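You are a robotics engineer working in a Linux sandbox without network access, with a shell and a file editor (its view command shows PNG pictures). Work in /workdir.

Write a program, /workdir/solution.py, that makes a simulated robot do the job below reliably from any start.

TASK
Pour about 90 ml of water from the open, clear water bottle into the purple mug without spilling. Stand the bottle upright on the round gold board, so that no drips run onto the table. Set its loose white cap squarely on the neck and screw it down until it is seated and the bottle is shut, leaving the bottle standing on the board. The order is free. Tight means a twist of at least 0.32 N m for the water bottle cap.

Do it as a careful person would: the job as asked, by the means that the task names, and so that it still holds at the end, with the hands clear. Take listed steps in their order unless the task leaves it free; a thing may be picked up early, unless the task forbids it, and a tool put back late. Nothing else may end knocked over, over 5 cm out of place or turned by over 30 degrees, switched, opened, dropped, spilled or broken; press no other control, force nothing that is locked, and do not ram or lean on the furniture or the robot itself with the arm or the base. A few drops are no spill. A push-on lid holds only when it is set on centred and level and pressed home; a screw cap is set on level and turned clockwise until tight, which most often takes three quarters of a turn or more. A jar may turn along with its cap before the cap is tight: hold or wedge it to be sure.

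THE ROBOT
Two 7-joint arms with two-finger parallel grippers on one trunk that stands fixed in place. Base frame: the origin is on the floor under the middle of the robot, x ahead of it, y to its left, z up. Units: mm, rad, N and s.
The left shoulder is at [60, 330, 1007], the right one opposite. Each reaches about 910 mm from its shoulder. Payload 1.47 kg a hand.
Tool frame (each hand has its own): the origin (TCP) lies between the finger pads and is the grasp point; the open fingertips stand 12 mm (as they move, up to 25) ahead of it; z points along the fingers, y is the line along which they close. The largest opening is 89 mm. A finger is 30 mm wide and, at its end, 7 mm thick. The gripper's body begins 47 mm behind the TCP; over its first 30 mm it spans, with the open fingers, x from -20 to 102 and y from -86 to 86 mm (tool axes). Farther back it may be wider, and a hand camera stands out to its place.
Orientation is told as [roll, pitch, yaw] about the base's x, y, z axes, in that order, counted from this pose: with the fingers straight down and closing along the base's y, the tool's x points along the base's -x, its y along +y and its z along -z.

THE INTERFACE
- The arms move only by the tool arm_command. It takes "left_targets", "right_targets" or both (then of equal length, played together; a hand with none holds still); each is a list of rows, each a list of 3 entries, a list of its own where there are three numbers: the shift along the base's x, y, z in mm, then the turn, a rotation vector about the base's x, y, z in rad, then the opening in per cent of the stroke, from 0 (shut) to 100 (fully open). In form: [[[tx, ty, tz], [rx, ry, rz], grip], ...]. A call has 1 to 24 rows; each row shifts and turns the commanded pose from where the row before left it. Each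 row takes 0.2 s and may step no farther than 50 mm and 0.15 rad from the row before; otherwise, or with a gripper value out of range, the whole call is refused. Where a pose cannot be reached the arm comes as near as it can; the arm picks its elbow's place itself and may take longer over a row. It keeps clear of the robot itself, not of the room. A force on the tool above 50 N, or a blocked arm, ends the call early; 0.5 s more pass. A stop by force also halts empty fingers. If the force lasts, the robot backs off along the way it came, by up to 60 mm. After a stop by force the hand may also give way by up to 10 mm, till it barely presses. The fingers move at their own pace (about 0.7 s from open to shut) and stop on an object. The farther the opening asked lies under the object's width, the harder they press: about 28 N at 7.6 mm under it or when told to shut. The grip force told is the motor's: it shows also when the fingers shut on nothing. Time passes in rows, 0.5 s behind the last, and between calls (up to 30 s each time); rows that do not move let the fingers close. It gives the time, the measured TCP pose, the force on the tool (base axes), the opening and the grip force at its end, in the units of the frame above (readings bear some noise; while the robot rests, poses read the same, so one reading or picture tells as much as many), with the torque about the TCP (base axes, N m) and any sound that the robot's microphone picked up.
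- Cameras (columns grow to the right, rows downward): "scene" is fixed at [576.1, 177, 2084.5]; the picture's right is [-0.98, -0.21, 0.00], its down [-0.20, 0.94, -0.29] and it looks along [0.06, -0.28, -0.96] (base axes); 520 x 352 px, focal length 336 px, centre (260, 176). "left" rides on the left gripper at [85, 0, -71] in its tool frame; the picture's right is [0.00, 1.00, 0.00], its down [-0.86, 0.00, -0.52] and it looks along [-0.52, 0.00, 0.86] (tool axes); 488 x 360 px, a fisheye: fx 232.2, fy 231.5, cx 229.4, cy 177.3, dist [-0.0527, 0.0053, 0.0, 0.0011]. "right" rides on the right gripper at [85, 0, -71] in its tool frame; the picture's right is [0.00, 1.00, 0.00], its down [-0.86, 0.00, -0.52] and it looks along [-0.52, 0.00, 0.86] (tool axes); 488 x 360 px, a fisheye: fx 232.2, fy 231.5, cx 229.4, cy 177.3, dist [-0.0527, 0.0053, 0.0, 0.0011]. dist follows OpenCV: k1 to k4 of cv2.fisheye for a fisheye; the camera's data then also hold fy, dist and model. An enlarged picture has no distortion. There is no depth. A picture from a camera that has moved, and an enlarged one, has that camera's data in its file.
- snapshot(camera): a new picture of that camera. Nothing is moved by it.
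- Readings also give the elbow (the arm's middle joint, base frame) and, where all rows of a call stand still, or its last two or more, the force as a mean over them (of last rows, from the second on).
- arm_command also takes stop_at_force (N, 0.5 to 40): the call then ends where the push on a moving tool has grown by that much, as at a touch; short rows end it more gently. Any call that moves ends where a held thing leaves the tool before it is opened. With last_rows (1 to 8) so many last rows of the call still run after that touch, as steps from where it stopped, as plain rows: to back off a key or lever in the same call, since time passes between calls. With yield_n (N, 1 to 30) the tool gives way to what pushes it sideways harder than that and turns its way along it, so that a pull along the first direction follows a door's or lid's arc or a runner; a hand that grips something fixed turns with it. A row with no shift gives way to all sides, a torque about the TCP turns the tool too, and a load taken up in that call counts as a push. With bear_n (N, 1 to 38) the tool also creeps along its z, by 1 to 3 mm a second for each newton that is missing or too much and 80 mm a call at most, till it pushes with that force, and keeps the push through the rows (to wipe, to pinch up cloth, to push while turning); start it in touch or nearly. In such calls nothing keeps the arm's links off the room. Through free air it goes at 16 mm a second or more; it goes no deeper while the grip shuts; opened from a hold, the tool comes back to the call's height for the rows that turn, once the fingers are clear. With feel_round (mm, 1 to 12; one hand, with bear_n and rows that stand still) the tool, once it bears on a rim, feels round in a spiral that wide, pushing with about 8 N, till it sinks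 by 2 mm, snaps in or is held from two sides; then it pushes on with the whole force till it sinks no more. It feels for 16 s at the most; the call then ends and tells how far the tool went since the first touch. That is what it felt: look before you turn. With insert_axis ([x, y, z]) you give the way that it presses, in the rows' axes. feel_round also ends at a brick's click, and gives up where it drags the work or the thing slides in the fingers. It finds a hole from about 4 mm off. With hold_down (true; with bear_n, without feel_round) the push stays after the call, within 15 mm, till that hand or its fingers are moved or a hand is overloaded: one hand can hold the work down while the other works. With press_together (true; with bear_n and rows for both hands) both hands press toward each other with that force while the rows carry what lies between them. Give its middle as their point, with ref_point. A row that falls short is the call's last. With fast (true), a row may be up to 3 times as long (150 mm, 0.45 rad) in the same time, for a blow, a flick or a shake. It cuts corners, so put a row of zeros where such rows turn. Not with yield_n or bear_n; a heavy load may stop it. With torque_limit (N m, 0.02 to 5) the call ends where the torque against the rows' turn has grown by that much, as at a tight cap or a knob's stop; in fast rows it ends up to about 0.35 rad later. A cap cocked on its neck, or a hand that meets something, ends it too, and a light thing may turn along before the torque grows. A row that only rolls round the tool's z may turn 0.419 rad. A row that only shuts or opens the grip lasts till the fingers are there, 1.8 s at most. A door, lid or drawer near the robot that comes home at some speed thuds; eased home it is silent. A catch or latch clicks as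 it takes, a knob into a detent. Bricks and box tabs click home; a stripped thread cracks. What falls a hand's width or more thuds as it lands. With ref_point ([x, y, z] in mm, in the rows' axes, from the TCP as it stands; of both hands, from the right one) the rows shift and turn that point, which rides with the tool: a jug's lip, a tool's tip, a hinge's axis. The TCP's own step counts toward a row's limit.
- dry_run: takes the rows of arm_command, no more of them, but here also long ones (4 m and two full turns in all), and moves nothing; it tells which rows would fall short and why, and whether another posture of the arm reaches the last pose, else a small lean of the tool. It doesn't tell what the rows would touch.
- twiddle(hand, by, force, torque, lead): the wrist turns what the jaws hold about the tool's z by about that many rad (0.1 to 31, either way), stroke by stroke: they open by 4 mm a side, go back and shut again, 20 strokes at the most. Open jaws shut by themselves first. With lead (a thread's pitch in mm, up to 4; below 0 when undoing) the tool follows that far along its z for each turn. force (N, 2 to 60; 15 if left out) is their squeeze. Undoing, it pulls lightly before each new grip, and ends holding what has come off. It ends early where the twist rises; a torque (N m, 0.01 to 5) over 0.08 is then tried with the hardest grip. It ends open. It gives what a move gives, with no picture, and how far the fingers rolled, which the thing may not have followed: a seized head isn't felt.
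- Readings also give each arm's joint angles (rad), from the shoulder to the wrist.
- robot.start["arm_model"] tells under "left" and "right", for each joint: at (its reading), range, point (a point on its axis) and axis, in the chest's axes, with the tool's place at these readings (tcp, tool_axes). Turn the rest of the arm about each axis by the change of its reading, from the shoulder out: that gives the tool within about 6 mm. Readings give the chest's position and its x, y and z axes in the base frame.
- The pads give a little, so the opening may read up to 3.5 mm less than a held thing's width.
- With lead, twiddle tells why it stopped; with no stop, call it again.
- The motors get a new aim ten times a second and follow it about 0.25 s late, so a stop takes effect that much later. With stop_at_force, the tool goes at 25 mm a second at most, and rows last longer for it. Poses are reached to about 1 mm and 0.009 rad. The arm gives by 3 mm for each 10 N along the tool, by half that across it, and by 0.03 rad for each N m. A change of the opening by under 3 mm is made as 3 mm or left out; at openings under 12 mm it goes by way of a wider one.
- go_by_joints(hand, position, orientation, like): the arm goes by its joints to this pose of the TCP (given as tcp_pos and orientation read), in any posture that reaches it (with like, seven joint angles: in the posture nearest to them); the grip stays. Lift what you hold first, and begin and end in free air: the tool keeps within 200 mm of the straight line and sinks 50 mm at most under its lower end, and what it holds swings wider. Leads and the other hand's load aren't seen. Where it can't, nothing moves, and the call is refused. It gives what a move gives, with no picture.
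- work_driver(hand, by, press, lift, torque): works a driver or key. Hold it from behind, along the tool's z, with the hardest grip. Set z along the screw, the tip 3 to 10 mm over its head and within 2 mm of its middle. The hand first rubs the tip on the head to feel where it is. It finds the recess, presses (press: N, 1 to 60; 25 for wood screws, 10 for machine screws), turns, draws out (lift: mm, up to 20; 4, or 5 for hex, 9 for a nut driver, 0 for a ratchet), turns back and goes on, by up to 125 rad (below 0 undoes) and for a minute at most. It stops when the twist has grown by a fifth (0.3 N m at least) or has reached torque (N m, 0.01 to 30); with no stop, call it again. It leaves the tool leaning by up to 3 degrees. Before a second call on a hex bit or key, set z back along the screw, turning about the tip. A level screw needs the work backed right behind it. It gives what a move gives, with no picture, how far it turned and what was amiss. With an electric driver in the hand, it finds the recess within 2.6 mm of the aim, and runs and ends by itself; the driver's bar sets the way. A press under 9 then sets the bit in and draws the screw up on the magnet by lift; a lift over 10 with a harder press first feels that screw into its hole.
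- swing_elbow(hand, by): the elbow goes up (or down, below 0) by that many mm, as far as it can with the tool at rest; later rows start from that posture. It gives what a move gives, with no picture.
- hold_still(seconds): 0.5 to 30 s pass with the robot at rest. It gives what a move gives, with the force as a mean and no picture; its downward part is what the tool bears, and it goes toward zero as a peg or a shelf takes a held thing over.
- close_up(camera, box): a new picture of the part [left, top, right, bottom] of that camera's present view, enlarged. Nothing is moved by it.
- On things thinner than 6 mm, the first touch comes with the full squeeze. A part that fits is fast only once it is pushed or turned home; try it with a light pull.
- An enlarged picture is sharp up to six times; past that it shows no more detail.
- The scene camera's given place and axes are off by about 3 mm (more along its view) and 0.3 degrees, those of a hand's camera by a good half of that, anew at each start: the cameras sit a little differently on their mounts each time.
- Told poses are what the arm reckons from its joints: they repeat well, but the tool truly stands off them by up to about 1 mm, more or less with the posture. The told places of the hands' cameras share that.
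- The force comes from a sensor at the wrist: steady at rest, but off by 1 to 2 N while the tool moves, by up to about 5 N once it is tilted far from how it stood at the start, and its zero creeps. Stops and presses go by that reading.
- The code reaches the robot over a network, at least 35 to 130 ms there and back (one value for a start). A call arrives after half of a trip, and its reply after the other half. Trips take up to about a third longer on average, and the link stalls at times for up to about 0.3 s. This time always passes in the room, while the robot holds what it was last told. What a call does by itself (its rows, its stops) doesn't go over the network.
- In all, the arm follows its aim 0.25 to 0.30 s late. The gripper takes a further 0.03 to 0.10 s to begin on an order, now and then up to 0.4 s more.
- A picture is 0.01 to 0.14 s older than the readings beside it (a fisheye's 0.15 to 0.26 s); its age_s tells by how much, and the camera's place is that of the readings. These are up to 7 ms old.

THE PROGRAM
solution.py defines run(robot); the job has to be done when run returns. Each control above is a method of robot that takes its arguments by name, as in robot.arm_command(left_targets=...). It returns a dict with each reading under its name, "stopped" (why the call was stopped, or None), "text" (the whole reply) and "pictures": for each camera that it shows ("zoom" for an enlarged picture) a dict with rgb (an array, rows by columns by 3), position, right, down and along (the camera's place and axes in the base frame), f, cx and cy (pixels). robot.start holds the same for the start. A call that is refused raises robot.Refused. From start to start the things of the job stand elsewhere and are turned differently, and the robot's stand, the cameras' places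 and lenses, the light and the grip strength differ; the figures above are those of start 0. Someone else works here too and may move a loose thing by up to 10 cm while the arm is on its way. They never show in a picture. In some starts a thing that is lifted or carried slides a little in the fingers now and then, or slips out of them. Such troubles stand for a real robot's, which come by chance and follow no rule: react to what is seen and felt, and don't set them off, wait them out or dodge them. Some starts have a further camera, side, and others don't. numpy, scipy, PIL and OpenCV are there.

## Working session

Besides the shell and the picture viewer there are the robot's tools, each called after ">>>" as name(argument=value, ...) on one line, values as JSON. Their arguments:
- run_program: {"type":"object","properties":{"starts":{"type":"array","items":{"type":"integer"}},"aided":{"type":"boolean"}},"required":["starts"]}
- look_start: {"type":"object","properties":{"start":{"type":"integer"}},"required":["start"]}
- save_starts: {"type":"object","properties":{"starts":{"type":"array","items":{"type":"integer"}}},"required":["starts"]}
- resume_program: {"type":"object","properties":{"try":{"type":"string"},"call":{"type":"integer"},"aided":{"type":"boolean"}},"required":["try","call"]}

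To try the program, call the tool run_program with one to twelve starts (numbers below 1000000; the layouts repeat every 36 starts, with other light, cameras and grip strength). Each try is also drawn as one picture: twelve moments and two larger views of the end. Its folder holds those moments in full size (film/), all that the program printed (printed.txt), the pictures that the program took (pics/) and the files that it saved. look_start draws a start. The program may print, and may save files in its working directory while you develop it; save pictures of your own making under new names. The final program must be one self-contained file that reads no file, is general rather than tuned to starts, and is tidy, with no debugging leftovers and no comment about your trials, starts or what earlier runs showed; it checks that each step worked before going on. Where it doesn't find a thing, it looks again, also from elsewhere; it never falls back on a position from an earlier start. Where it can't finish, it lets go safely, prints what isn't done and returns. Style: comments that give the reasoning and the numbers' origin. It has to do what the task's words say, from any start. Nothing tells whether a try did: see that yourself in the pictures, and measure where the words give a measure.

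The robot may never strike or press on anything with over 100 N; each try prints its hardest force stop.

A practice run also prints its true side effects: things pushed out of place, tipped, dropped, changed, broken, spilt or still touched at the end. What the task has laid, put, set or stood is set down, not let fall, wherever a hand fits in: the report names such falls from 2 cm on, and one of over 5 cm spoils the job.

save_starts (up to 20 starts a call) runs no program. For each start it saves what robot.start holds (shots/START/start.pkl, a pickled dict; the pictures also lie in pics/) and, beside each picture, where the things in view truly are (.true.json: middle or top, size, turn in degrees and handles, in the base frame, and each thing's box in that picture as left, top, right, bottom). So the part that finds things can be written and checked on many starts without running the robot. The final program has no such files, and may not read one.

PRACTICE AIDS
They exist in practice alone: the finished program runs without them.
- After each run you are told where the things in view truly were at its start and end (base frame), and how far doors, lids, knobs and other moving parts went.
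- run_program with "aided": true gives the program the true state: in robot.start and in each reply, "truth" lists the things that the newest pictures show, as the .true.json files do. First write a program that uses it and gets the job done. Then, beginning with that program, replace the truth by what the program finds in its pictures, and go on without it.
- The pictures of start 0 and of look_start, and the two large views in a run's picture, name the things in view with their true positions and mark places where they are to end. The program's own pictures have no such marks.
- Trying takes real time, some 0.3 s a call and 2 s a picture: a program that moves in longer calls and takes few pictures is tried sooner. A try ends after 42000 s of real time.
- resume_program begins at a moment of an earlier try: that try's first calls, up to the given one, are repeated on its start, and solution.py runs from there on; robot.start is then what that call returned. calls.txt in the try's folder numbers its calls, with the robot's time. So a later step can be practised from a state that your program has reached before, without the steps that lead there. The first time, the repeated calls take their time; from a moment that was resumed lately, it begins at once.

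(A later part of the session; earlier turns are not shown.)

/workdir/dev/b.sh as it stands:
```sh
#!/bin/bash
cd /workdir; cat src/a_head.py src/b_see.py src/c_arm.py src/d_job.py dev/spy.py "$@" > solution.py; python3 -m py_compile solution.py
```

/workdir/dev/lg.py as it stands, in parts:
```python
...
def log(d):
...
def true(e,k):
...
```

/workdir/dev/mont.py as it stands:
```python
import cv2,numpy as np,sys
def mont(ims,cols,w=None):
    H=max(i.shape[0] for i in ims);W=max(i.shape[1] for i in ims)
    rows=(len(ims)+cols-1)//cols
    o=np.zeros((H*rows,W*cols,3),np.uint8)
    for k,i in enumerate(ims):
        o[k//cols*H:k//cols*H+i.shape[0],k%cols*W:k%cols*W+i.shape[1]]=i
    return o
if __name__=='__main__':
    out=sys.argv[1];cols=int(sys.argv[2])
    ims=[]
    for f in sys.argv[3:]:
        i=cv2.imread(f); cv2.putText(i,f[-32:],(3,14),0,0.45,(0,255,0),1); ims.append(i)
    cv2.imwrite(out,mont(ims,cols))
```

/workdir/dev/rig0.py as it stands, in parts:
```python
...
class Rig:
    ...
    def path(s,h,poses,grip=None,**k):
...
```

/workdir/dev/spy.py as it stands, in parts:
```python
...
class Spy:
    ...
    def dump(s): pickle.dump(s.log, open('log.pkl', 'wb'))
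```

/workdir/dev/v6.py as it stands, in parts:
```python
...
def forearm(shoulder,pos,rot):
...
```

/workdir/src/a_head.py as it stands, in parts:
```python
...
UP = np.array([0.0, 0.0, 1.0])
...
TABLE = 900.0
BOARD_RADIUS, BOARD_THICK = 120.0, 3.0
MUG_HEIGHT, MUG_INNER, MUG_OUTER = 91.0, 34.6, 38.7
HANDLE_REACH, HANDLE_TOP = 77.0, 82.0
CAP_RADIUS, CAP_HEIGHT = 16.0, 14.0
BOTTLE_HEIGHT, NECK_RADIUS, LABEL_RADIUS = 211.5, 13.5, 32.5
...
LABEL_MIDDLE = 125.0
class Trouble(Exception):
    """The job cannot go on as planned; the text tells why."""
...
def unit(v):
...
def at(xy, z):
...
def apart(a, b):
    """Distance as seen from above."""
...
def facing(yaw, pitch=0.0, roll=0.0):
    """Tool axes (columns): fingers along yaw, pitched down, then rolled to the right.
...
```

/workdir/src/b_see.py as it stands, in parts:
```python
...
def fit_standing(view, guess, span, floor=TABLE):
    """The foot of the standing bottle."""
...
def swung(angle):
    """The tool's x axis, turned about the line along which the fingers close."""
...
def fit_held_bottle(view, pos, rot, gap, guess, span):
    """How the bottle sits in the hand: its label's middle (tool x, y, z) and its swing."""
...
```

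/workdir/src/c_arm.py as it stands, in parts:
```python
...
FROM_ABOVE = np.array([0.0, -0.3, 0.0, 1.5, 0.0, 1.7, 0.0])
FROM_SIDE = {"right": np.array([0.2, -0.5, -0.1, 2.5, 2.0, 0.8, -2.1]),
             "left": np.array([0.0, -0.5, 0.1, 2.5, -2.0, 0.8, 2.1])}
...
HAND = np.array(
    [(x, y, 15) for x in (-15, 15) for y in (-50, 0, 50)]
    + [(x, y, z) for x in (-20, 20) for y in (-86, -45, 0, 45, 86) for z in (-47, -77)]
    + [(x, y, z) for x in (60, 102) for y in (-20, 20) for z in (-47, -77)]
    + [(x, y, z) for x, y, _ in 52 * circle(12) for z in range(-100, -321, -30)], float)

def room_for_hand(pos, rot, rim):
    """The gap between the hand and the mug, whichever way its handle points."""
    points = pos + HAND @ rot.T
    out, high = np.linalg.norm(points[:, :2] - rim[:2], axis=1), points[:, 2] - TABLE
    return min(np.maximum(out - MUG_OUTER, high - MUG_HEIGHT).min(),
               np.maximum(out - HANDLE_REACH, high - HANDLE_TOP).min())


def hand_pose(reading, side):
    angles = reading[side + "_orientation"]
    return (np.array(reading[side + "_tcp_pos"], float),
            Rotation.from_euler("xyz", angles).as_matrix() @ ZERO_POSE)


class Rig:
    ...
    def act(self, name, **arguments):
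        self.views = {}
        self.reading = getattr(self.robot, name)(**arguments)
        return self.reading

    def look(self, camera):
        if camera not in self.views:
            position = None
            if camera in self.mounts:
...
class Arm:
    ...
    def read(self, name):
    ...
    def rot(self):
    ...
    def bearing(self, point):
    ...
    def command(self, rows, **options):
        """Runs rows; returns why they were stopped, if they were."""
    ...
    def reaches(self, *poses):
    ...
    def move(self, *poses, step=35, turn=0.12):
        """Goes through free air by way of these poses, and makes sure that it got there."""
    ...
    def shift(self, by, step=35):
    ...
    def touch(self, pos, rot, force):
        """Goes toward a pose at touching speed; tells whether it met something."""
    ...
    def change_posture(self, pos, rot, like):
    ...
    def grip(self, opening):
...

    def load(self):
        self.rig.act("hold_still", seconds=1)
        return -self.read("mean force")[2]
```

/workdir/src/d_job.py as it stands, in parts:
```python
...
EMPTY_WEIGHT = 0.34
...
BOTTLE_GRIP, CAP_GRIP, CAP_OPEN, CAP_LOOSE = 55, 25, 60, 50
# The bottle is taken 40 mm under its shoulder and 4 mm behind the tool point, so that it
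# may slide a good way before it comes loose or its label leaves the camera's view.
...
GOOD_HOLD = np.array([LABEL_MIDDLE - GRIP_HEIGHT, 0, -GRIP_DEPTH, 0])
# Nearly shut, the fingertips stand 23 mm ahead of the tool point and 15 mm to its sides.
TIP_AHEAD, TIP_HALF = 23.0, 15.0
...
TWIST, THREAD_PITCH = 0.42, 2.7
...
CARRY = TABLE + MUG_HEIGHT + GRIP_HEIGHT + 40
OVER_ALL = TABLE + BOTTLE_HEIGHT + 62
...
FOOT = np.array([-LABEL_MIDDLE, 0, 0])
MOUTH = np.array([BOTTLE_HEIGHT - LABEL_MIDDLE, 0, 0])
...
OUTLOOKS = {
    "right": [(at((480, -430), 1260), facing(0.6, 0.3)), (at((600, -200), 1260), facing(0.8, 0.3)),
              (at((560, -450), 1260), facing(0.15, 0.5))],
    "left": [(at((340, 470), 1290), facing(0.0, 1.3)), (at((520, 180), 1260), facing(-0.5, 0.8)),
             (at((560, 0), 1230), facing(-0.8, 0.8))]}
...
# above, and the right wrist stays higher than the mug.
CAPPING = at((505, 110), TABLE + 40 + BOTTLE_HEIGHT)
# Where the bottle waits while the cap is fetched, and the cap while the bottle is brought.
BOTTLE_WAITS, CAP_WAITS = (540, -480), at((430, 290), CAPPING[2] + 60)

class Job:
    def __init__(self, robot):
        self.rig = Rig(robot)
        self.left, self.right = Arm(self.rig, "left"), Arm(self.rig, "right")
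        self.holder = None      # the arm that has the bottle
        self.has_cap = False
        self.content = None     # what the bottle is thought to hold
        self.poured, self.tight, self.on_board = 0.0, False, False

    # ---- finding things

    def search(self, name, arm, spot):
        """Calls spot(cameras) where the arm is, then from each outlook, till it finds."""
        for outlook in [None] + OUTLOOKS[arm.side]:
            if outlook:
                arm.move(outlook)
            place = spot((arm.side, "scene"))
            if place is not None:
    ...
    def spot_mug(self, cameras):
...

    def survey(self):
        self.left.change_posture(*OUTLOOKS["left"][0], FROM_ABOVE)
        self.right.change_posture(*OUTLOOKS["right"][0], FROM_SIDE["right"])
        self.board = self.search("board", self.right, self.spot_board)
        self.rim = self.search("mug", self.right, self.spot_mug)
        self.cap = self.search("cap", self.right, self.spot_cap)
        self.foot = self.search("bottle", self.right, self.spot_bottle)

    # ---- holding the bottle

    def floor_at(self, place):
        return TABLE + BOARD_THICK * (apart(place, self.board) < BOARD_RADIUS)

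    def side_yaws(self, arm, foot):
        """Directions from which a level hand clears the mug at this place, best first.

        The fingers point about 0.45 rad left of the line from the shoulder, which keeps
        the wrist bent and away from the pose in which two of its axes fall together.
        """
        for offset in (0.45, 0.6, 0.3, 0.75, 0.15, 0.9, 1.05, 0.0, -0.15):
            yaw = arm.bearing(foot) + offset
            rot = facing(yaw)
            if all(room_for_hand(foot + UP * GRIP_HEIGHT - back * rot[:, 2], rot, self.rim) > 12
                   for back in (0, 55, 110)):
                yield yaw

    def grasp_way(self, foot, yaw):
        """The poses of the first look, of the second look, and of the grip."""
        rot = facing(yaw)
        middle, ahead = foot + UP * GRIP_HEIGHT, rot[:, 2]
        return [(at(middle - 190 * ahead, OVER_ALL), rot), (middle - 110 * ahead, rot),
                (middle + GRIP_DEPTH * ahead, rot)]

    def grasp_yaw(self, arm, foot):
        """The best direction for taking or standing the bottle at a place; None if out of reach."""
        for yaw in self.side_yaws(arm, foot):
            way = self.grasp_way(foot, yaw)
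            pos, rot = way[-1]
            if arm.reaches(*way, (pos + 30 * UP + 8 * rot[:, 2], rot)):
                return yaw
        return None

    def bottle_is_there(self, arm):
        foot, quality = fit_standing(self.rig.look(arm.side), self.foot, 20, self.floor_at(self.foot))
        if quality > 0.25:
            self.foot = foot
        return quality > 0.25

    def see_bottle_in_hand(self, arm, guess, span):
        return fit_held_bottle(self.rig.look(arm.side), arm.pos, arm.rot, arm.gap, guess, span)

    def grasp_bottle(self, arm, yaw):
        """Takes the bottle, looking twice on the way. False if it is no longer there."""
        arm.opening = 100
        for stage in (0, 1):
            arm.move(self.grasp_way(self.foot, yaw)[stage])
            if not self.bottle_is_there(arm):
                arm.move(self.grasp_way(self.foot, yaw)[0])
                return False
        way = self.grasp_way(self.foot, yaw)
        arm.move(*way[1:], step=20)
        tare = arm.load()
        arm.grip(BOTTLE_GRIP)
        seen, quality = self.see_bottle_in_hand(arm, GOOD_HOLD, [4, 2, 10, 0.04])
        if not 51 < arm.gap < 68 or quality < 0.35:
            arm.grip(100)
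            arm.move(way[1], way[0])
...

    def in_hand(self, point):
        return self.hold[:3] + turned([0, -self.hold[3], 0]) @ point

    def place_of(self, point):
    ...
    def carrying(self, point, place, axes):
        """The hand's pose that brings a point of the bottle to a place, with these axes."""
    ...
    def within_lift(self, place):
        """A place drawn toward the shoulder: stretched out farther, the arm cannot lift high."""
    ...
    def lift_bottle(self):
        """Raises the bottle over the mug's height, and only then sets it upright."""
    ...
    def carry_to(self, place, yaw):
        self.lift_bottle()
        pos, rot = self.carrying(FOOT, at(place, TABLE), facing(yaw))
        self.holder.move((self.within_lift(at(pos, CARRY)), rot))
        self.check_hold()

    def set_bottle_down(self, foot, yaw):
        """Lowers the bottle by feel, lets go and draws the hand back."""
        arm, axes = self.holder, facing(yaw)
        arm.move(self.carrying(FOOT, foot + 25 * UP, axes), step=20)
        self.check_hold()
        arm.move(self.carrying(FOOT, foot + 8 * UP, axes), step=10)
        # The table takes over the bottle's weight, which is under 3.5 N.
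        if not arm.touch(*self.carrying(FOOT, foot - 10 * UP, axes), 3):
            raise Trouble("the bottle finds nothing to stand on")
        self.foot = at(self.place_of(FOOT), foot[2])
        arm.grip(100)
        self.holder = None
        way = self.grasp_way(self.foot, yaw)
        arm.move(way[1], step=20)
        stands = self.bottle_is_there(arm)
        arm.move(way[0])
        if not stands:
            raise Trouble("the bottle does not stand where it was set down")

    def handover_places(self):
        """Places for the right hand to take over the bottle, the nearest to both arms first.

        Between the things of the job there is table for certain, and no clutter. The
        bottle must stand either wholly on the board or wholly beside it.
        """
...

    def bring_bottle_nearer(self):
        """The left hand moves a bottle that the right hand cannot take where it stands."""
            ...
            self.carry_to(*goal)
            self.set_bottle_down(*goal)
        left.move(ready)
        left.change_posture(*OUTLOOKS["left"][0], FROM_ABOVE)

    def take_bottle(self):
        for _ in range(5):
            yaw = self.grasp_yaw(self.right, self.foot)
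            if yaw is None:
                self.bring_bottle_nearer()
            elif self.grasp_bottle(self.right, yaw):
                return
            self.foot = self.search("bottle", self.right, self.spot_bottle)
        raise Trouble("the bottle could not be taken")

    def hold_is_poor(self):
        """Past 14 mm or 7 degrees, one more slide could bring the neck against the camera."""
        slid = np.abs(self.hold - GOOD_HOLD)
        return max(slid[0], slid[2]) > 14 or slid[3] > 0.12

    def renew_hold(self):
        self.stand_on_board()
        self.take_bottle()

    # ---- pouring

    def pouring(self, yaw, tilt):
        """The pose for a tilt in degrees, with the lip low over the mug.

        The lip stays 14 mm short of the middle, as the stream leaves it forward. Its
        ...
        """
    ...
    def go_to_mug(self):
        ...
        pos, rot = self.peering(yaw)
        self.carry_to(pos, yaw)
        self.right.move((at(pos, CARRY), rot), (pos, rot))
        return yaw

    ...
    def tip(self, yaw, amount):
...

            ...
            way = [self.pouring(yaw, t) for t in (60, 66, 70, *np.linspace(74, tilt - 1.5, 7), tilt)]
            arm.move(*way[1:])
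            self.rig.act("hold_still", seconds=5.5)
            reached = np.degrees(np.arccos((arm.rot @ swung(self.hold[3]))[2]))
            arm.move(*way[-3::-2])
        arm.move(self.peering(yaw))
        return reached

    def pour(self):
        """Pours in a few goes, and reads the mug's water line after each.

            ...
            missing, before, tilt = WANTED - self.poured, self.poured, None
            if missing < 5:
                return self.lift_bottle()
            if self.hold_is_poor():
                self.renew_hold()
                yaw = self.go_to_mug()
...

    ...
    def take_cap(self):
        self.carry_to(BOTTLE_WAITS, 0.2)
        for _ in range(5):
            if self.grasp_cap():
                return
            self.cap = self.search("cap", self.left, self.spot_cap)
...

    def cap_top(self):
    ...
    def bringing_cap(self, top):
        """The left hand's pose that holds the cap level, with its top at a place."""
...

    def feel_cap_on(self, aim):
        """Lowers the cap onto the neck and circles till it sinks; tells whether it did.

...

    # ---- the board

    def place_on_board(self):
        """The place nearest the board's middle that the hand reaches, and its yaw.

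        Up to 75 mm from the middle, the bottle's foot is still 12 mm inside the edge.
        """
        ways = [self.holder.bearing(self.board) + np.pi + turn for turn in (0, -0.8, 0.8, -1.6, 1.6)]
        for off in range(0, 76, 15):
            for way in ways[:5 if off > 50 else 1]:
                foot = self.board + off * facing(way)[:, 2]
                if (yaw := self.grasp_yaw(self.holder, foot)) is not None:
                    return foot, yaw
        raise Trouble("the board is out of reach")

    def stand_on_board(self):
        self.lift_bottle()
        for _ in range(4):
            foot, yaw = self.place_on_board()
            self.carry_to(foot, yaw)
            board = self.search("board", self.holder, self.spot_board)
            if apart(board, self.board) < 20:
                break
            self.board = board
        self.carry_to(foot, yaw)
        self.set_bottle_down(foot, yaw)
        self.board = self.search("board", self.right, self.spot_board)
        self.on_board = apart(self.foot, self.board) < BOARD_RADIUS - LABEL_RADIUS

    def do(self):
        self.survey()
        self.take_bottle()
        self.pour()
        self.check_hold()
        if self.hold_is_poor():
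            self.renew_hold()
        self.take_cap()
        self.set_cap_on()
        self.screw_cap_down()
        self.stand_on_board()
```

```bash
cd /workdir && cat > dev/v2.py <<'E'
import sys; sys.path.insert(0,'/workdir/dev')
from lg import *
for d in sorted(glob.glob('runs/017_start*')):
    L=log(d); o=[]
    for i,e in enumerate(L):
        if ('feel_cap_on' in e['stack'] or 'screw_cap_down' in e['stack']) and 'pic' not in e:
            r=e['read']; k='touch' if 'touch' in e['stack'] else 'feel' if 'feel_round' in e['args'] else 'tw' if e['name']=='twiddle' else 'grip' if 'grip' in e['stack'] else 'mv'
            if r['left_tcp_pos'][2]<1200: o.append(f"{k} L{r['left_tcp_pos'][2]-1100:.1f} R{r['right_tcp_pos'][2]-1000:.1f} f{r['left_ft_force'][2]:.1f}")
    print(d[5:],*o,sep=' | ')
E
python3 dev/v2.py
```

```text
017_start0 | mv L86.2 R56.5 f0.3 | touch L75.9 R54.4 f1.7 | feel L65.2 R52.4 f2.5 | grip L64.5 R51.0 f0.3 | mv L63.9 R50.8 f0.1 | tw L61.4 R50.8 f0.1
017_start15
017_start19 | mv L84.8 R51.9 f0.6 | touch L66.4 R50.2 f1.3 | feel L63.1 R47.4 f7.6 | mv L82.1 R49.7 f-0.2 | touch L72.1 R48.0 f1.9 | feel L69.8 R45.6 f8.3 | mv L80.9 R47.5 f-0.8 | touch L69.6 R45.6 f1.1 | feel L67.2 R43.3 f8.2
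017_start3 | mv L81.6 R64.0 f-0.2 | touch L64.6 R62.6 f0.6 | feel L62.5 R60.6 f7.5 | mv L81.4 R62.0 f-0.3 | touch L71.2 R60.4 f0.7 | feel L69.2 R59.2 f6.4 | mv L79.2 R60.1 f-0.2 | touch L67.8 R57.7 f0.5 | feel L65.2 R55.4 f7.9
017_start31 | mv L85.5 R51.2 f-0.3 | touch L69.4 R49.9 f0.6 | feel L66.8 R47.5 f7.8 | mv L85.6 R49.2 f-0.3 | touch L75.3 R47.4 f1.0 | feel L73.5 R45.7 f7.6 | mv L83.6 R47.2 f-0.3 | touch L73.0 R45.4 f0.5 | feel L62.5 R43.5 f2.0 | grip L61.3 R42.4 f-0.4 | mv L62.3 R42.2 f-0.3 | tw L60.9 R42.3 f-0.4
017_start6 | mv L89.1 R52.6 f0.0 | touch L78.8 R49.5 f0.3 | feel L69.2 R48.3 f1.5 | grip L68.5 R47.3 f-0.1 | mv L67.5 R47.6 f0.3 | tw L64.7 R47.4 f-0.1
017_start7 | mv L80.0 R73.1 f0.4 | touch L75.7 R70.7 f0.7 | feel L73.5 R68.8 f8.0 | mv L71.8 R69.4 f2.1 | touch L70.3 R68.0 f1.5 | feel L61.2 R67.0 f2.2 | grip L59.5 R66.6 f0.5 | mv L62.3 R66.6 f-0.9 | tw L62.1 R66.2 f-0.1
017_start8 | mv L74.0 R55.8 f1.3 | touch L71.8 R53.6 f1.7 | feel L69.2 R51.2 f8.7 | mv L62.8 R53.7 f0.6 | touch L39.8 R53.6 f0.7 | mv L62.9 R53.5 f0.6 | touch L57.3 R52.0 f1.9 | feel L22.8 R51.2 f1.9 | grip L22.3 R49.4 f1.1 | mv L23.2 R47.4 f4.1 | tw L22.0 R49.2 f0.1 | mv L66.4 R49.2 f-0.2
```

```bash
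cd /workdir && cp -r src src_v1 && python3 - <<'E'
import re
c=open('src/c_arm.py').read()
old=c[c.index('def room_for_hand'):c.index('def hand_pose')]
new='''def room_around(points, rim):
    """The gap between these points and the mug, whichever way its handle points."""
    out, high = np.linalg.norm(points[:, :2] - rim[:2], axis=1), points[:, 2] - TABLE
    return min(np.hypot(np.maximum(out - radius, 0), np.maximum(high - top, 0)).min()
               for radius, top in ((MUG_OUTER, MUG_HEIGHT), (HANDLE_REACH, HANDLE_TOP)))


def room_for_hand(pos, rot, rim):
    return room_around(pos + HAND @ rot.T, rim)


def room_for_forearm(shoulder, pos, rot, rim):
    """The gap between the mug and the bowed link that carries a level hand; 0 out of reach.

    The sixth joint lies 247 mm behind the tool point and 76 mm out toward the forearm.
    The arm's halves are 298 and 351 mm long and keep the elbow up, so the more they are
    stretched, the farther that joint swings to the side and the bow under the hand.
    """
    ahead, out = rot[:, 2], UP
    for _ in range(8):
        joint = pos - 247 * ahead + 76 * out
        far = np.linalg.norm(shoulder - joint)
        rise = np.arccos(min(1, (351**2 + far**2 - 298**2) / (2 * 351 * far))) + 0.22
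        back = unit(unit(shoulder - joint) * np.cos(rise) + UP * np.sin(rise))
        out = unit(out + unit(back - ahead * (back @ ahead)))
    bow = joint + np.array([[0, 0], [0, 52], [50, 52], [100, 40]]) @ [back, np.cross(out, ahead)]
    return (room_around(bow, rim) - 46) * (far < 652)


'''
c=c.replace(old,new)
c=c.replace('''        self.views = {}
        self.reading = getattr(self.robot, name)(**arguments)
        return self.reading
''','''        self.views = {}
        try:
            self.reading = getattr(self.robot, name)(**arguments)
        except self.robot.Refused as refusal:
            raise Trouble(f"{name} was refused: {refusal}") from refusal
        return self.reading
''')
c=c.replace('''    def load(self):
        self.rig.act("hold_still", seconds=1)
        return -self.read("mean force")[2]
''','''    def force(self):
        """The force on the tool at rest."""
        self.rig.act("hold_still", seconds=0.8)
        return self.read("mean force")
''')
open('src/c_arm.py','w').write(c)
E
cat > dev/v2.py <<'E'
import sys; sys.path.insert(0,'/workdir/dev')
from lg import *
for d in sorted(glob.glob('runs/01[3457]_start*')):
    L=log(d)
    for n in ('mug','board','bottle','cap'):
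        prev=None
        for i,e in enumerate(L):
            c=true(e,n)
            if np.isnan(c[0]): continue
            if prev is not None and apart(c,prev)>8 and abs(c[2]-prev[2])<2 and c[2]<1012: print(d,n,i,e['t'],prev,c,e['stack'][2:6])
            prev=c
E
python3 dev/v2.py
```

```text
runs/017_start19 board 109 121.9 [613. 132. 901.] [659. 154. 901.] ['move', 'grasp_cap', 'take_cap', 'do']
```

```bash
cd /workdir && python3 - <<'E'
c=open('src/d_job.py').read()
def rep(a,b):
    global c
    assert c.count(a)==1,(c.count(a),a)
    c=c.replace(a,b)
def span(a,b,new):
    global c
    i=c.index(a); j=c.index(b,i) if b else len(c)
    c=c[:i]+new+c[j:]
span('# The bottle is taken 40 mm','# Nearly shut','''# The bottle is taken 40 mm under its shoulder and 4 mm ahead of the tool point, so that it
# may slide a good way before it comes loose or its label hides behind the gripper's body.
GRIP_HEIGHT, GRIP_AHEAD = 110.0, 4.0
GOOD_HOLD = np.array([LABEL_MIDDLE - GRIP_HEIGHT, 0, GRIP_AHEAD, 0])
''')
rep('CAPPING = at((505, 110), TABLE + 40 + BOTTLE_HEIGHT)','CAPPING = at((505, 110), TABLE + 50 + BOTTLE_HEIGHT)')
rep('CAPPING[2] + 60)','CAPPING[2] + 50)')
span('        self.holder = None      #','    # ---- finding things','''        self.board = self.rim = self.cap = self.foot = None  # where the things were last seen
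        self.holder = None   # the arm that has the bottle
        self.content = None  # what the bottle is thought to hold
        self.poured = 0.0
        self.filled = self.has_cap = self.cap_on = self.tight = self.on_board = False

''')
span('    def survey(self):','    # ---- holding the bottle','''    def survey(self):
        self.left.change_posture(*OUTLOOKS["left"][0], FROM_ABOVE)
        self.right.change_posture(*OUTLOOKS["right"][0], FROM_SIDE["right"])
        self.board = self.search("board", self.right, self.spot_board)
        self.rim = self.search("mug", self.right, self.spot_mug)
        self.cap = self.search("cap", self.right, self.spot_cap)
        self.foot = self.search("bottle", self.right, self.spot_bottle)

    def glance_at_mug(self):
        """Notes if the mug has been moved, before a hand goes down near it."""
        rim = self.spot_mug(("scene",))
        if rim is not None and apart(rim, self.rim) > 12:
            self.rim = rim

''')
span('    def side_yaws(self','    def in_hand(self','''    def grasp_way(self, foot, yaw):
        """The poses of the first look, of the second look, and of the grip."""
        rot = facing(yaw)
        middle, ahead = foot + UP * GRIP_HEIGHT, rot[:, 2]
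        return [(at(middle - 190 * ahead, OVER_ALL), rot), (middle - 75 * ahead + 65 * UP, rot),
                (middle - GRIP_AHEAD * ahead, rot)]

    def grasp_yaw(self, arm, foot):
        """The best direction for taking or standing the bottle at a place; None if there is none.

        The fingers point a little left of the line from the shoulder, which keeps the
        wrist bent and away from the pose in which two of its axes fall together.
        """
        for offset in (0.45, 0.3, 0.6, 0.15, 0.75, 0.9, 1.05, 0.05):
            yaw = arm.bearing(foot) + offset
            way = self.grasp_way(foot, yaw)
            pos, rot = way[-1]
            if (all(room_for_hand(p, rot, self.rim) > 8 and room_for_forearm(arm.shoulder, p, rot, self.rim) > 8
                    for p in np.linspace(pos, way[1][0], 4))
                    and arm.reaches(*way, (pos + 30 * UP + 6 * rot[:, 2], rot))):
                return yaw
        return None

    def bottle_is_there(self, arm):
        foot, quality = fit_standing(self.rig.look(arm.side), self.foot, 20, self.floor_at(self.foot))
        if quality > 0.25:
            self.foot = foot
        return quality > 0.25

    def see_bottle_in_hand(self, arm, guess, span):
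        return fit_held_bottle(self.rig.look(arm.side), arm.pos, arm.rot, arm.gap, guess, span)

    def grasp_bottle(self, arm, yaw):
        """Takes the bottle, looking at each stage of the way. False if it is no longer there."""
        arm.opening = 100
        for stage in (0, 1, 2):
            arm.move(self.grasp_way(self.foot, yaw)[stage], step=35 - 10 * stage)
            if not self.bottle_is_there(arm):
                break
        else:
            if self.close_on_bottle(arm, yaw):
                return True
        arm.move(*self.grasp_way(self.foot, yaw)[stage::-1])
        return False

    def close_on_bottle(self, arm, yaw):
        """Shuts the fingers round the standing bottle and lifts it a little, if they hold it."""
        arm.move(self.grasp_way(self.foot, yaw)[2], step=10)
        tare = arm.force()[2]
        arm.grip(BOTTLE_GRIP)
        seen, quality = self.see_bottle_in_hand(arm, GOOD_HOLD, [4, 2, 6, 0.04])
        if not 51 < arm.gap < 68 or quality < 0.35:
            arm.grip(100)
            return False
        # The bottle still stands upright and the fingers have centred it, so all but its
        # depth is known; what the camera tells beyond that is the camera's own error.
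        self.hold = np.array([self.foot[2] + LABEL_MIDDLE - arm.pos[2], 0, seen[2], 0])
        self.bias, self.holder, self.on_board = seen - self.hold, arm, False
        arm.shift(25 * UP, step=10)
        if self.content is None:
            # The weight is good to 50 ml or so. Erring high makes the first pour too small.
            self.content = (tare - arm.force()[2] - EMPTY_WEIGHT) / 0.00981 + 25
        return True

    def check_hold(self):
        """Measures anew how the bottle sits in the fingers; tells how far its mouth has slid."""
        before = self.in_hand(MOUTH)
        seen, quality = self.see_bottle_in_hand(self.holder, self.hold + self.bias, [16, 0, 8, 0.16])
        if quality < 0.25:
            raise Trouble("the bottle is not to be seen in the hand")
        self.hold = seen - self.bias
        return np.linalg.norm(self.in_hand(MOUTH) - before)

''')
rep('''        self.holder.move((self.within_lift(at(pos, CARRY)), rot))
        self.check_hold()
''','''        self.holder.move((self.within_lift(at(pos, CARRY)), rot))
''')
span('    def set_bottle_down(self','    def handover_places','''    def lower_bottle(self, foot, yaw):
        """Lowers the bottle by feel and opens the fingers."""
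        arm, axes = self.holder, facing(yaw)
        for height in (30, 15):
            self.check_hold()
            arm.move(self.carrying(FOOT, foot + height * UP, axes), step=20)
        # The table takes over the bottle's weight, which is under 3.5 N.
        if not arm.touch(*self.carrying(FOOT, foot - 10 * UP, axes), 3):
            raise Trouble("the bottle finds nothing to stand on")
        self.foot = at(self.place_of(FOOT), foot[2])
        arm.grip(100)
        self.holder = None

    def leave_bottle(self, arm, yaw):
        way = self.grasp_way(self.foot, yaw)
        arm.move(way[1], step=20)
        stands = self.bottle_is_there(arm)
        arm.move(way[0])
        if not stands:
            raise Trouble("the bottle does not stand where it was set down")

''')
rep('''            self.set_bottle_down(*goal)
''','''            self.lower_bottle(*goal)
            self.leave_bottle(left, goal[1])
''')
span('    def take_bottle(self','    # ---- pouring','''    def take_bottle(self):
        for _ in range(5):
            yaw = self.grasp_yaw(self.right, self.foot)
            if yaw is None:
                self.bring_bottle_nearer()
            elif self.grasp_bottle(self.right, yaw):
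                return
            self.foot = self.search("bottle", self.right, self.spot_bottle)
            self.glance_at_mug()
        raise Trouble("the bottle could not be taken")

    def hold_is_poor(self):
        """Past these limits, one more slide could bring the shoulder between the fingers."""
        self.check_hold()
        return (np.abs(self.hold - GOOD_HOLD) > [16, 9, 7, 0.12]).any()

    def renew_hold(self):
        """Stands the bottle on the board, where it may drip, and takes it afresh."""
        yaw = self.lower_onto_board()
        if not (self.bottle_is_there(self.right) and self.close_on_bottle(self.right, yaw)):
            self.leave_bottle(self.right, yaw)
            self.take_bottle()

''')
rep('''        self.carry_to(pos, yaw)
        self.right.move((at(pos, CARRY), rot), (pos, rot))''','''        self.carry_to(pos, yaw)
        self.right.move((at(pos, CARRY), rot), (pos, rot))''')
rep('''            arm.move(*way[1:])
            self.rig.act("hold_still", seconds=5.5)
            reached = np.degrees(np.arccos((arm.rot @ swung(self.hold[3]))[2]))
            arm.move(*way[-3::-2])
''','''            try:
                arm.move(*way[1:])
                self.rig.act("hold_still", seconds=5.5)
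                reached = np.degrees(np.arccos((arm.rot @ swung(self.hold[3]))[2]))
            finally:
                arm.move(*way[-3::-2])
''')
rep('''            if missing < 5:
                return self.lift_bottle()
''','''            if missing < 5:
                self.filled = True
                return
''')
rep('''        self.carry_to(BOTTLE_WAITS, 0.2)
        for _ in range(5):
''','''        self.carry_to(BOTTLE_WAITS, 0.2)
        self.glance_at_mug()
        for _ in range(5):
''')
span('    def feel_cap_on(self','    # ---- the board','''    def cap_offset(self):
        """From the mouth to the cap's top: 14 mm up on the neck's rim, 5 mm on the thread."""
        return self.cap_top() - self.place_of(MOUTH)

    def capping(self):
        """The right hand's pose that holds the bottle upright at the capping place."""
        return self.carrying(MOUTH, CAPPING, facing(self.right.bearing(CAPPING) + 0.45))

    def present_bottle(self):
        """Brings the bottle to the capping place in a sound hold, and aims it there."""
        for _ in range(3):
            if self.hold_is_poor():
                self.left.move((CAP_WAITS + 15 * UP, self.left.rot))
                self.renew_hold()
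            elif apart(self.place_of(MOUTH), CAPPING) < 30:
                return self.right.move(self.capping(), step=15)
            self.carry_to(CAPPING, self.right.bearing(CAPPING) + 0.45)
            self.right.move(self.capping())
        raise Trouble("the bottle keeps sliding in the hand")

    def cap_is_caught(self):
        """Whether the neck pushes back at a nudge to either side: then the cap is over it.

        The cap is eased up first, as friction on the rim would feel the same. The nudge
        goes along the right fingers' closing line, in which the bottle cannot swing.
        """
        left, side = self.left, self.right.rot[:, 1]
        eased, rot, pushes = left.pos + (1 + 0.5 * left.force()[2]) * UP, left.rot, []
        for way in (3, -3):
            left.move((eased + way * side, rot))
            pushes.append(left.force() @ side)
        left.move((eased, rot))
        return pushes[1] - pushes[0] > 3

    def feel_cap_on(self, aim):
        """Lowers the cap onto the neck and circles till it sinks; tells whether it did."""
        left = self.left
        left.move(self.bringing_cap(aim + 35 * UP), self.bringing_cap(aim + (CAP_HEIGHT + 7) * UP), step=20)
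        if not left.touch(*self.bringing_cap(aim - 2 * UP), 4):
            return False
        if self.cap_offset()[2] > 9:
            left.command([[[0, 0, 0], [0, 0, 0], CAP_GRIP]] * 2, bear_n=8, feel_round=5, insert_axis=[0, 0, -1])
        self.check_hold()
        return self.cap_offset()[2] < 9 and self.cap_is_caught()

    def set_cap_on(self):
        """Brings both together and lets the cap find its way over the neck by feel."""
        left = self.left
        left.move(self.bringing_cap(CAP_WAITS))
        # Each pair of fingers centres its load, so the aim is least sure along the right hand.
        for across, along in ((0, 0), (0, 4), (0, -4), (0, 0), (4, 0), (-4, 0), (0, 8), (0, -8)):
            self.present_bottle()
            if left.gap < 28:
                raise Trouble("the cap has slipped out of the hand")
            if self.feel_cap_on(self.place_of(MOUTH) + self.right.rot @ [0, across, along]):
                self.seat = self.cap_offset()
                left.grip(CAP_LOOSE)
                self.has_cap, self.cap_on = False, True
                return
            left.move(self.bringing_cap(at(self.cap_top(), CAPPING[2] + 35)), step=15)
        raise Trouble("the cap does not go over the neck")

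    def take_hold_of_cap(self):
        """Shuts the fingers on the cap from straight above; tells whether it is between them.

        The fingertips reach 10 mm down the cap, and so stay off the neck's collar.
        """
        self.cap_hold, self.cap_lean = np.array([0, 0, TIP_AHEAD - 10]), 0.0
        self.left.move(self.bringing_cap(self.place_of(MOUTH) + self.seat), step=15)
        self.left.grip(CAP_GRIP)
        return 29.5 < self.left.gap < 35

    def screw_cap_down(self):
        """Turns the cap till the twist rises, and again if the bottle has slid meanwhile."""
        left, rolled, slid = self.left, 0.0, self.check_hold()
        for _ in range(5):
            if slid > 3 or apart(left.pos, CAPPING) > 60:
                left.move((at(left.pos, CAP_WAITS[2] + 15), left.rot), step=15)
                self.present_bottle()
                left.move(self.bringing_cap(at(CAPPING, CAP_WAITS[2])))
            stopped = ""
            if self.take_hold_of_cap():
                reply = self.rig.act("twiddle", hand="left", by=9, force=20, torque=TWIST, lead=THREAD_PITCH)
                stopped, rolled = reply["stopped"] or "", rolled + reply["fingers rolled"]
            left.grip(CAP_LOOSE)
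            slid = self.check_hold()
            if "torque asked for" in stopped and slid <= 3:
                break
        else:
            raise Trouble("the cap does not go tight")
        # A square cap runs for about three quarters of a turn; a cocked one jams at once.
        self.tight = rolled > 3.8
        if not self.tight:
            self.take_hold_of_cap()
            self.rig.act("twiddle", hand="left", by=-rolled - 2, force=30, lead=-THREAD_PITCH)
            left.grip(CAP_GRIP)
            self.has_cap, self.cap_on = True, False
        left.shift(40 * UP, step=15)

    def close_bottle(self):
        for _ in range(3):
            if not (self.has_cap or self.cap_on):
                self.take_cap()
            if not self.cap_on:
                self.set_cap_on()
            self.screw_cap_down()
            if self.tight:
                return self.left.move(OUTLOOKS["left"][0])
        raise Trouble("the cap does not go on squarely")

''')
span('    def place_on_board(self',None,'''    def place_on_board(self):
        """The place nearest the board's middle that the hand reaches, and its yaw.

        Up to 75 mm from the middle, the bottle's foot is still 12 mm inside the edge.
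        """
        ways = self.holder.bearing(self.board) + np.radians([180, 135, 90, 225, 270, 45, 315])
        for off in range(0, 76, 15):
            for way in ways[:7 if off else 1]:
                foot = self.board + off * facing(way)[:, 2]
                if (yaw := self.grasp_yaw(self.holder, foot)) is not None:
                    return foot, yaw
        raise Trouble("the board is out of reach")

    def lower_onto_board(self):
        """Stands the bottle on the board, after a fresh look for that; returns the hand's yaw."""
        self.lift_bottle()
        self.glance_at_mug()
        for _ in range(4):
            foot, yaw = self.place_on_board()
            self.carry_to(foot, yaw)
            board = self.search("board", self.holder, self.spot_board)
            if apart(board, self.board) < 15:
                self.carry_to(foot, yaw)
                self.lower_bottle(foot, yaw)
                return yaw
            self.board = board
        raise Trouble("the board does not stay in its place")

    def stand_on_board(self):
        self.leave_bottle(self.right, self.lower_onto_board())
        self.board = self.search("board", self.right, self.spot_board)
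        self.on_board = apart(self.foot, self.board) < BOARD_RADIUS - LABEL_RADIUS
        if not self.on_board:
            raise Trouble("the board is no longer under the bottle")

    # ---- the whole job

    def do(self):
        """Does whatever is still to be done."""
        if self.foot is None:
            self.survey()
        if self.holder is None:
            self.take_bottle()
        if not self.filled:
            self.pour()
        if not self.tight:
            self.close_bottle()
        self.stand_on_board()
''')
open('src/d_job.py','w').write(c)
E
cat > dev/x5.py <<'E'
def wrap(j, name, fn):
    f = getattr(j, name)
    def g(*a, **k):
        r = f(*a, **k); fn(r, *a); return r
    setattr(j, name, g)
def run(robot):
    S = Spy(robot); j = Job(S); N = dict(w=[], h=[], c=[], s=[], o=[])
    def note(k, v): N[k].append(v)
    def bh(r, arm, *a):
        h = r[0]; t = arm.rot.T @ (S.true('bottle') - arm.pos); e = h[:3] - 19.3 * swung(h[3]) - t
        note('h', (h[0], h[2], h[3] * 57, r[1], np.nan_to_num(np.hypot(e[0], e[2]))))
    wrap(j, 'see_bottle_in_hand', bh); wrap(j, 'renew_hold', lambda r: note('w', 'RENEW'))
    wrap(j, 'measure_water', lambda r: note('w', round(j.poured) if r else 'gone'))
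    wrap(j, 'tip', lambda r, *a: r or note('w', 'skip'))
    def cc(r):
        f = [np.array(e['read']['left_mean force']) @ j.right.rot[:, 1] for e in S.log[-5:] if e['name'] == 'hold_still']
        note('s', f'n{f[-1] - f[-2]:.1f}')
    wrap(j, 'cap_is_caught', cc)
    wrap(j, 'feel_cap_on', lambda r, *a: note('s', '%s%s%s' % ('F' * any('feel_round' in e['args'] for e in S.log[-10:]), j.right.rot.T @ j.cap_offset(), 'ok' if r else 'NO')))
    wrap(j, 'search', lambda r, n, *a: apart(r, S.true(n)) > 8 and note('o', f'{n[:3]}{apart(r, S.true(n)):.0f}'))
    try: j.do()
    except Trouble as e: print('TROUBLE', e)
    finally:
        S.dump(); h = np.array(N['h']).reshape(-1, 5)
        print('W', *N['w'], '| S', *N['s'], '| tw', *[e['text'].split('rolled: ')[1][:4] for e in S.log if e['name'] == 'twiddle'], '|', *N['o'])
        if len(h): print('H', h[0, :3], h[-1, :3], f'q{h[:,3].min():.2f} e{h[:,4].max():.1f}', j.tight, j.on_board)
E
dev/b.sh dev/x5.py
```

```text
(no output)
```

>>> run_program(starts=[3,7,8,15,31,25], aided=true)

```text
start 3: the program ran to its end; ended at 280 s after 171 calls; force stops 0; side effects: water bottle is still touched; water bottle/cap is still touched; picture: runs/018_start3/film.png
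truly, at the start (base frame, mm): water bottle middle [705.0, 263.0, 1006.0], turned 88.0 degrees; purple mug middle [675.0, -356.0, 946.0], turned -61.0 degrees; gold cake board middle [778.0, 79.0, 901.0], turned 175.0 degrees; water bottle cap middle [588.0, -68.0, 907.0], turned 0.0 degrees
truly, at the end (base frame, mm): water bottle middle [505.0, 110.0, 1052.0], turned 96.0 degrees; purple mug middle [675.0, -356.0, 946.0], turned -61.0 degrees; gold cake board middle [778.0, 79.0, 901.0], turned 175.0 degrees; water bottle cap middle [499.0, 95.0, 1192.0], turned -1.0 degrees
truly, parts that move: gas lighter trigger slides from 0 (shut) to 6 (open) mm: -0 at the start, -0 to -0 on the way, -0 at the end
TROUBLE the cap does not go over the neck
W 0 0 51 87 RENEW | S n2.8 F[ 5.  -0.5  0.6]NO n0.8 F[11.7 -5.1  2.1]NO F[12.   1.7 -5.6]NO [0.7 0.1 0.5]NO F[ 9.1  1.8 -0.3]NO n0.2 [10.1 -4.8 -0.3]NO F[13.2  0.7 12. ]NO F[12.5  1.2 -9.3]NO | tw | boa13
H [14.   6.5  0.2] [ 8.4  1.5 -5.3] q0.54 e2.2 False False

start 7: the program ran to its end; ended at 166 s after 112 calls; force stops 0; side effects: none; picture: runs/018_start7/film.png
truly, at the start (base frame, mm): water bottle middle [597.0, 143.0, 1006.0], turned -10.0 degrees; purple mug middle [739.0, -191.0, 946.0], turned 63.0 degrees; gold cake board middle [814.0, 26.0, 901.0], turned 178.0 degrees; water bottle cap middle [638.0, -68.0, 907.0], turned 0.0 degrees
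truly, at the end (base frame, mm): water bottle middle [821.0, 27.0, 1009.0], turned -43.0 degrees; purple mug middle [739.0, -191.0, 946.0], turned 63.0 degrees; gold cake board middle [814.0, 26.0, 901.0], turned 178.0 degrees; water bottle cap middle [821.0, 27.0, 1110.0], turned 54.0 degrees; shaker lid middle [385.0, 830.0, 1093.0], turned 0.0 degrees
truly, parts that move: gas lighter trigger slides from 0 (shut) to 6 (open) mm: -0 at the start, -0 to -0 on the way, -0 at the end
W 0 28 73 92 | S n4.9 [2.6 0.4 0.7]ok | tw 4.59 | boa12 boa8
H [16.2  3.3  0. ] [ 8.5  0.5 -4.1] q0.62 e1.5 True True

start 8: the program ran to its end; ended at 233 s after 137 calls; force stops 0; side effects: none; picture: runs/018_start8/film.png
truly, at the start (base frame, mm): water bottle middle [665.0, 185.0, 1006.0], turned 3.0 degrees; purple mug middle [553.0, -398.0, 946.0], turned -5.0 degrees; gold cake board middle [954.0, -196.0, 901.0], turned -162.0 degrees
truly, at the end (base frame, mm): water bottle middle [948.0, -201.0, 1009.0], turned -17.0 degrees; purple mug middle [553.0, -398.0, 946.0], turned -5.0 degrees; gold cake board middle [954.0, -196.0, 901.0], turned -162.0 degrees; water bottle cap middle [948.0, -201.0, 1110.0], turned 74.0 degrees
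truly, parts that move: gas lighter trigger slides from 0 (shut) to 6 (open) mm: -0 at the start, -0 to -0 on the way, -0 at the end
W 0 47 93 | S n1.7 F[ 7.  -0.4  1. ]NO F[12.7 -1.2  3.2]NO n2.6 F[ 6.8 -0.1  0.5]NO n3.9 [ 7.6 -1.1  0.9]ok | tw 4.57 | bot10
H [14.9  5.2 -0.4] [ 8.8 -0.6 -2.7] q0.64 e1.7 True True

start 15: the program ran to its end; ended at 171 s after 123 calls; force stops 0; side effects: none; picture: runs/018_start15/film.png
truly, at the start (base frame, mm): water bottle middle [699.0, 218.0, 1006.0], turned 58.0 degrees; purple mug middle [473.0, -173.0, 946.0], turned 71.0 degrees; gold cake board middle [901.0, -58.0, 901.0], turned -78.0 degrees; water bottle cap middle [538.0, -68.0, 907.0], turned 0.0 degrees
truly, at the end (base frame, mm): water bottle middle [903.0, -61.0, 1009.0], turned 44.0 degrees; purple mug middle [473.0, -173.0, 946.0], turned 71.0 degrees; gold cake board middle [901.0, -58.0, 901.0], turned -79.0 degrees; water bottle cap middle [903.0, -61.0, 1110.0], turned -2.0 degrees; shaker lid middle [285.0, 830.0, 1093.0], turned 0.0 degrees
truly, parts that move: gas lighter trigger slides from 0 (shut) to 6 (open) mm: -0 at the start, -0 to -0 on the way, -0 at the end
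W 0 40 87 | S n4.1 [ 7.3 -0.6  0.9]ok | tw 4.60 |
H [16.2  4.1 -0.1] [15.3  2.3 -0.9] q0.59 e1.2 True True

start 31: the program ran to its end; ended at 178 s after 112 calls; force stops 0; side effects: none; picture: runs/018_start31/film.png
truly, at the start (base frame, mm): water bottle middle [614.0, 55.0, 1006.0], turned 2.0 degrees; purple mug middle [528.0, -254.0, 946.0], turned -171.0 degrees; gold cake board middle [803.0, 13.0, 901.0], turned -179.0 degrees
truly, at the end (base frame, mm): water bottle middle [809.0, 17.0, 1009.0], turned -23.0 degrees; purple mug middle [528.0, -254.0, 946.0], turned -171.0 degrees; gold cake board middle [803.0, 13.0, 901.0], turned -179.0 degrees; water bottle cap middle [809.0, 17.0, 1110.0], turned 50.0 degrees
truly, parts that move: gas lighter trigger slides from 0 (shut) to 6 (open) mm: -0 at the start, -0 to -0 on the way, -0 at the end
W 0 26 75 91 | S n3.9 [ 7.  -0.9 -0. ]ok | tw 4.60 |
H [14.7  5.   0.1] [15.7  4.7 -0.8] q0.65 e3.4 True True

start 25: the program ran to its end; ended at 297 s after 214 calls; force stops 0; side effects: none; picture: runs/018_start25/film.png
truly, at the start (base frame, mm): water bottle middle [808.0, 214.0, 1006.0], turned -155.0 degrees; purple mug middle [555.0, -284.0, 946.0], turned 131.0 degrees; gold cake board middle [821.0, -76.0, 901.0], turned 156.0 degrees; water bottle cap middle [588.0, -118.0, 907.0], turned 0.0 degrees
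truly, at the end (base frame, mm): water bottle middle [817.0, -60.0, 1009.0], turned 152.0 degrees; purple mug middle [555.0, -284.0, 946.0], turned 131.0 degrees; gold cake board middle [821.0, -76.0, 901.0], turned 156.0 degrees; water bottle cap middle [817.0, -60.0, 1110.0], turned 66.0 degrees
truly, parts that move: gas lighter trigger slides from 0 (shut) to 6 (open) mm: -0 at the start, -0 to -0 on the way, -0 at the end
W 0 21 52 88 RENEW | S n1.5 F[ 7.  -0.3 -1.7]NO F[13.4  3.7  1.5]NO n2.8 F[ 7.6 -1.1 -0.8]NO n4.1 [ 4.9 -0.5 -2. ]ok | tw 4.59 |
H [14.9  5.4 -0.1] [-5.5 -1.1 -5.1] q0.43 e1.8 True True
```

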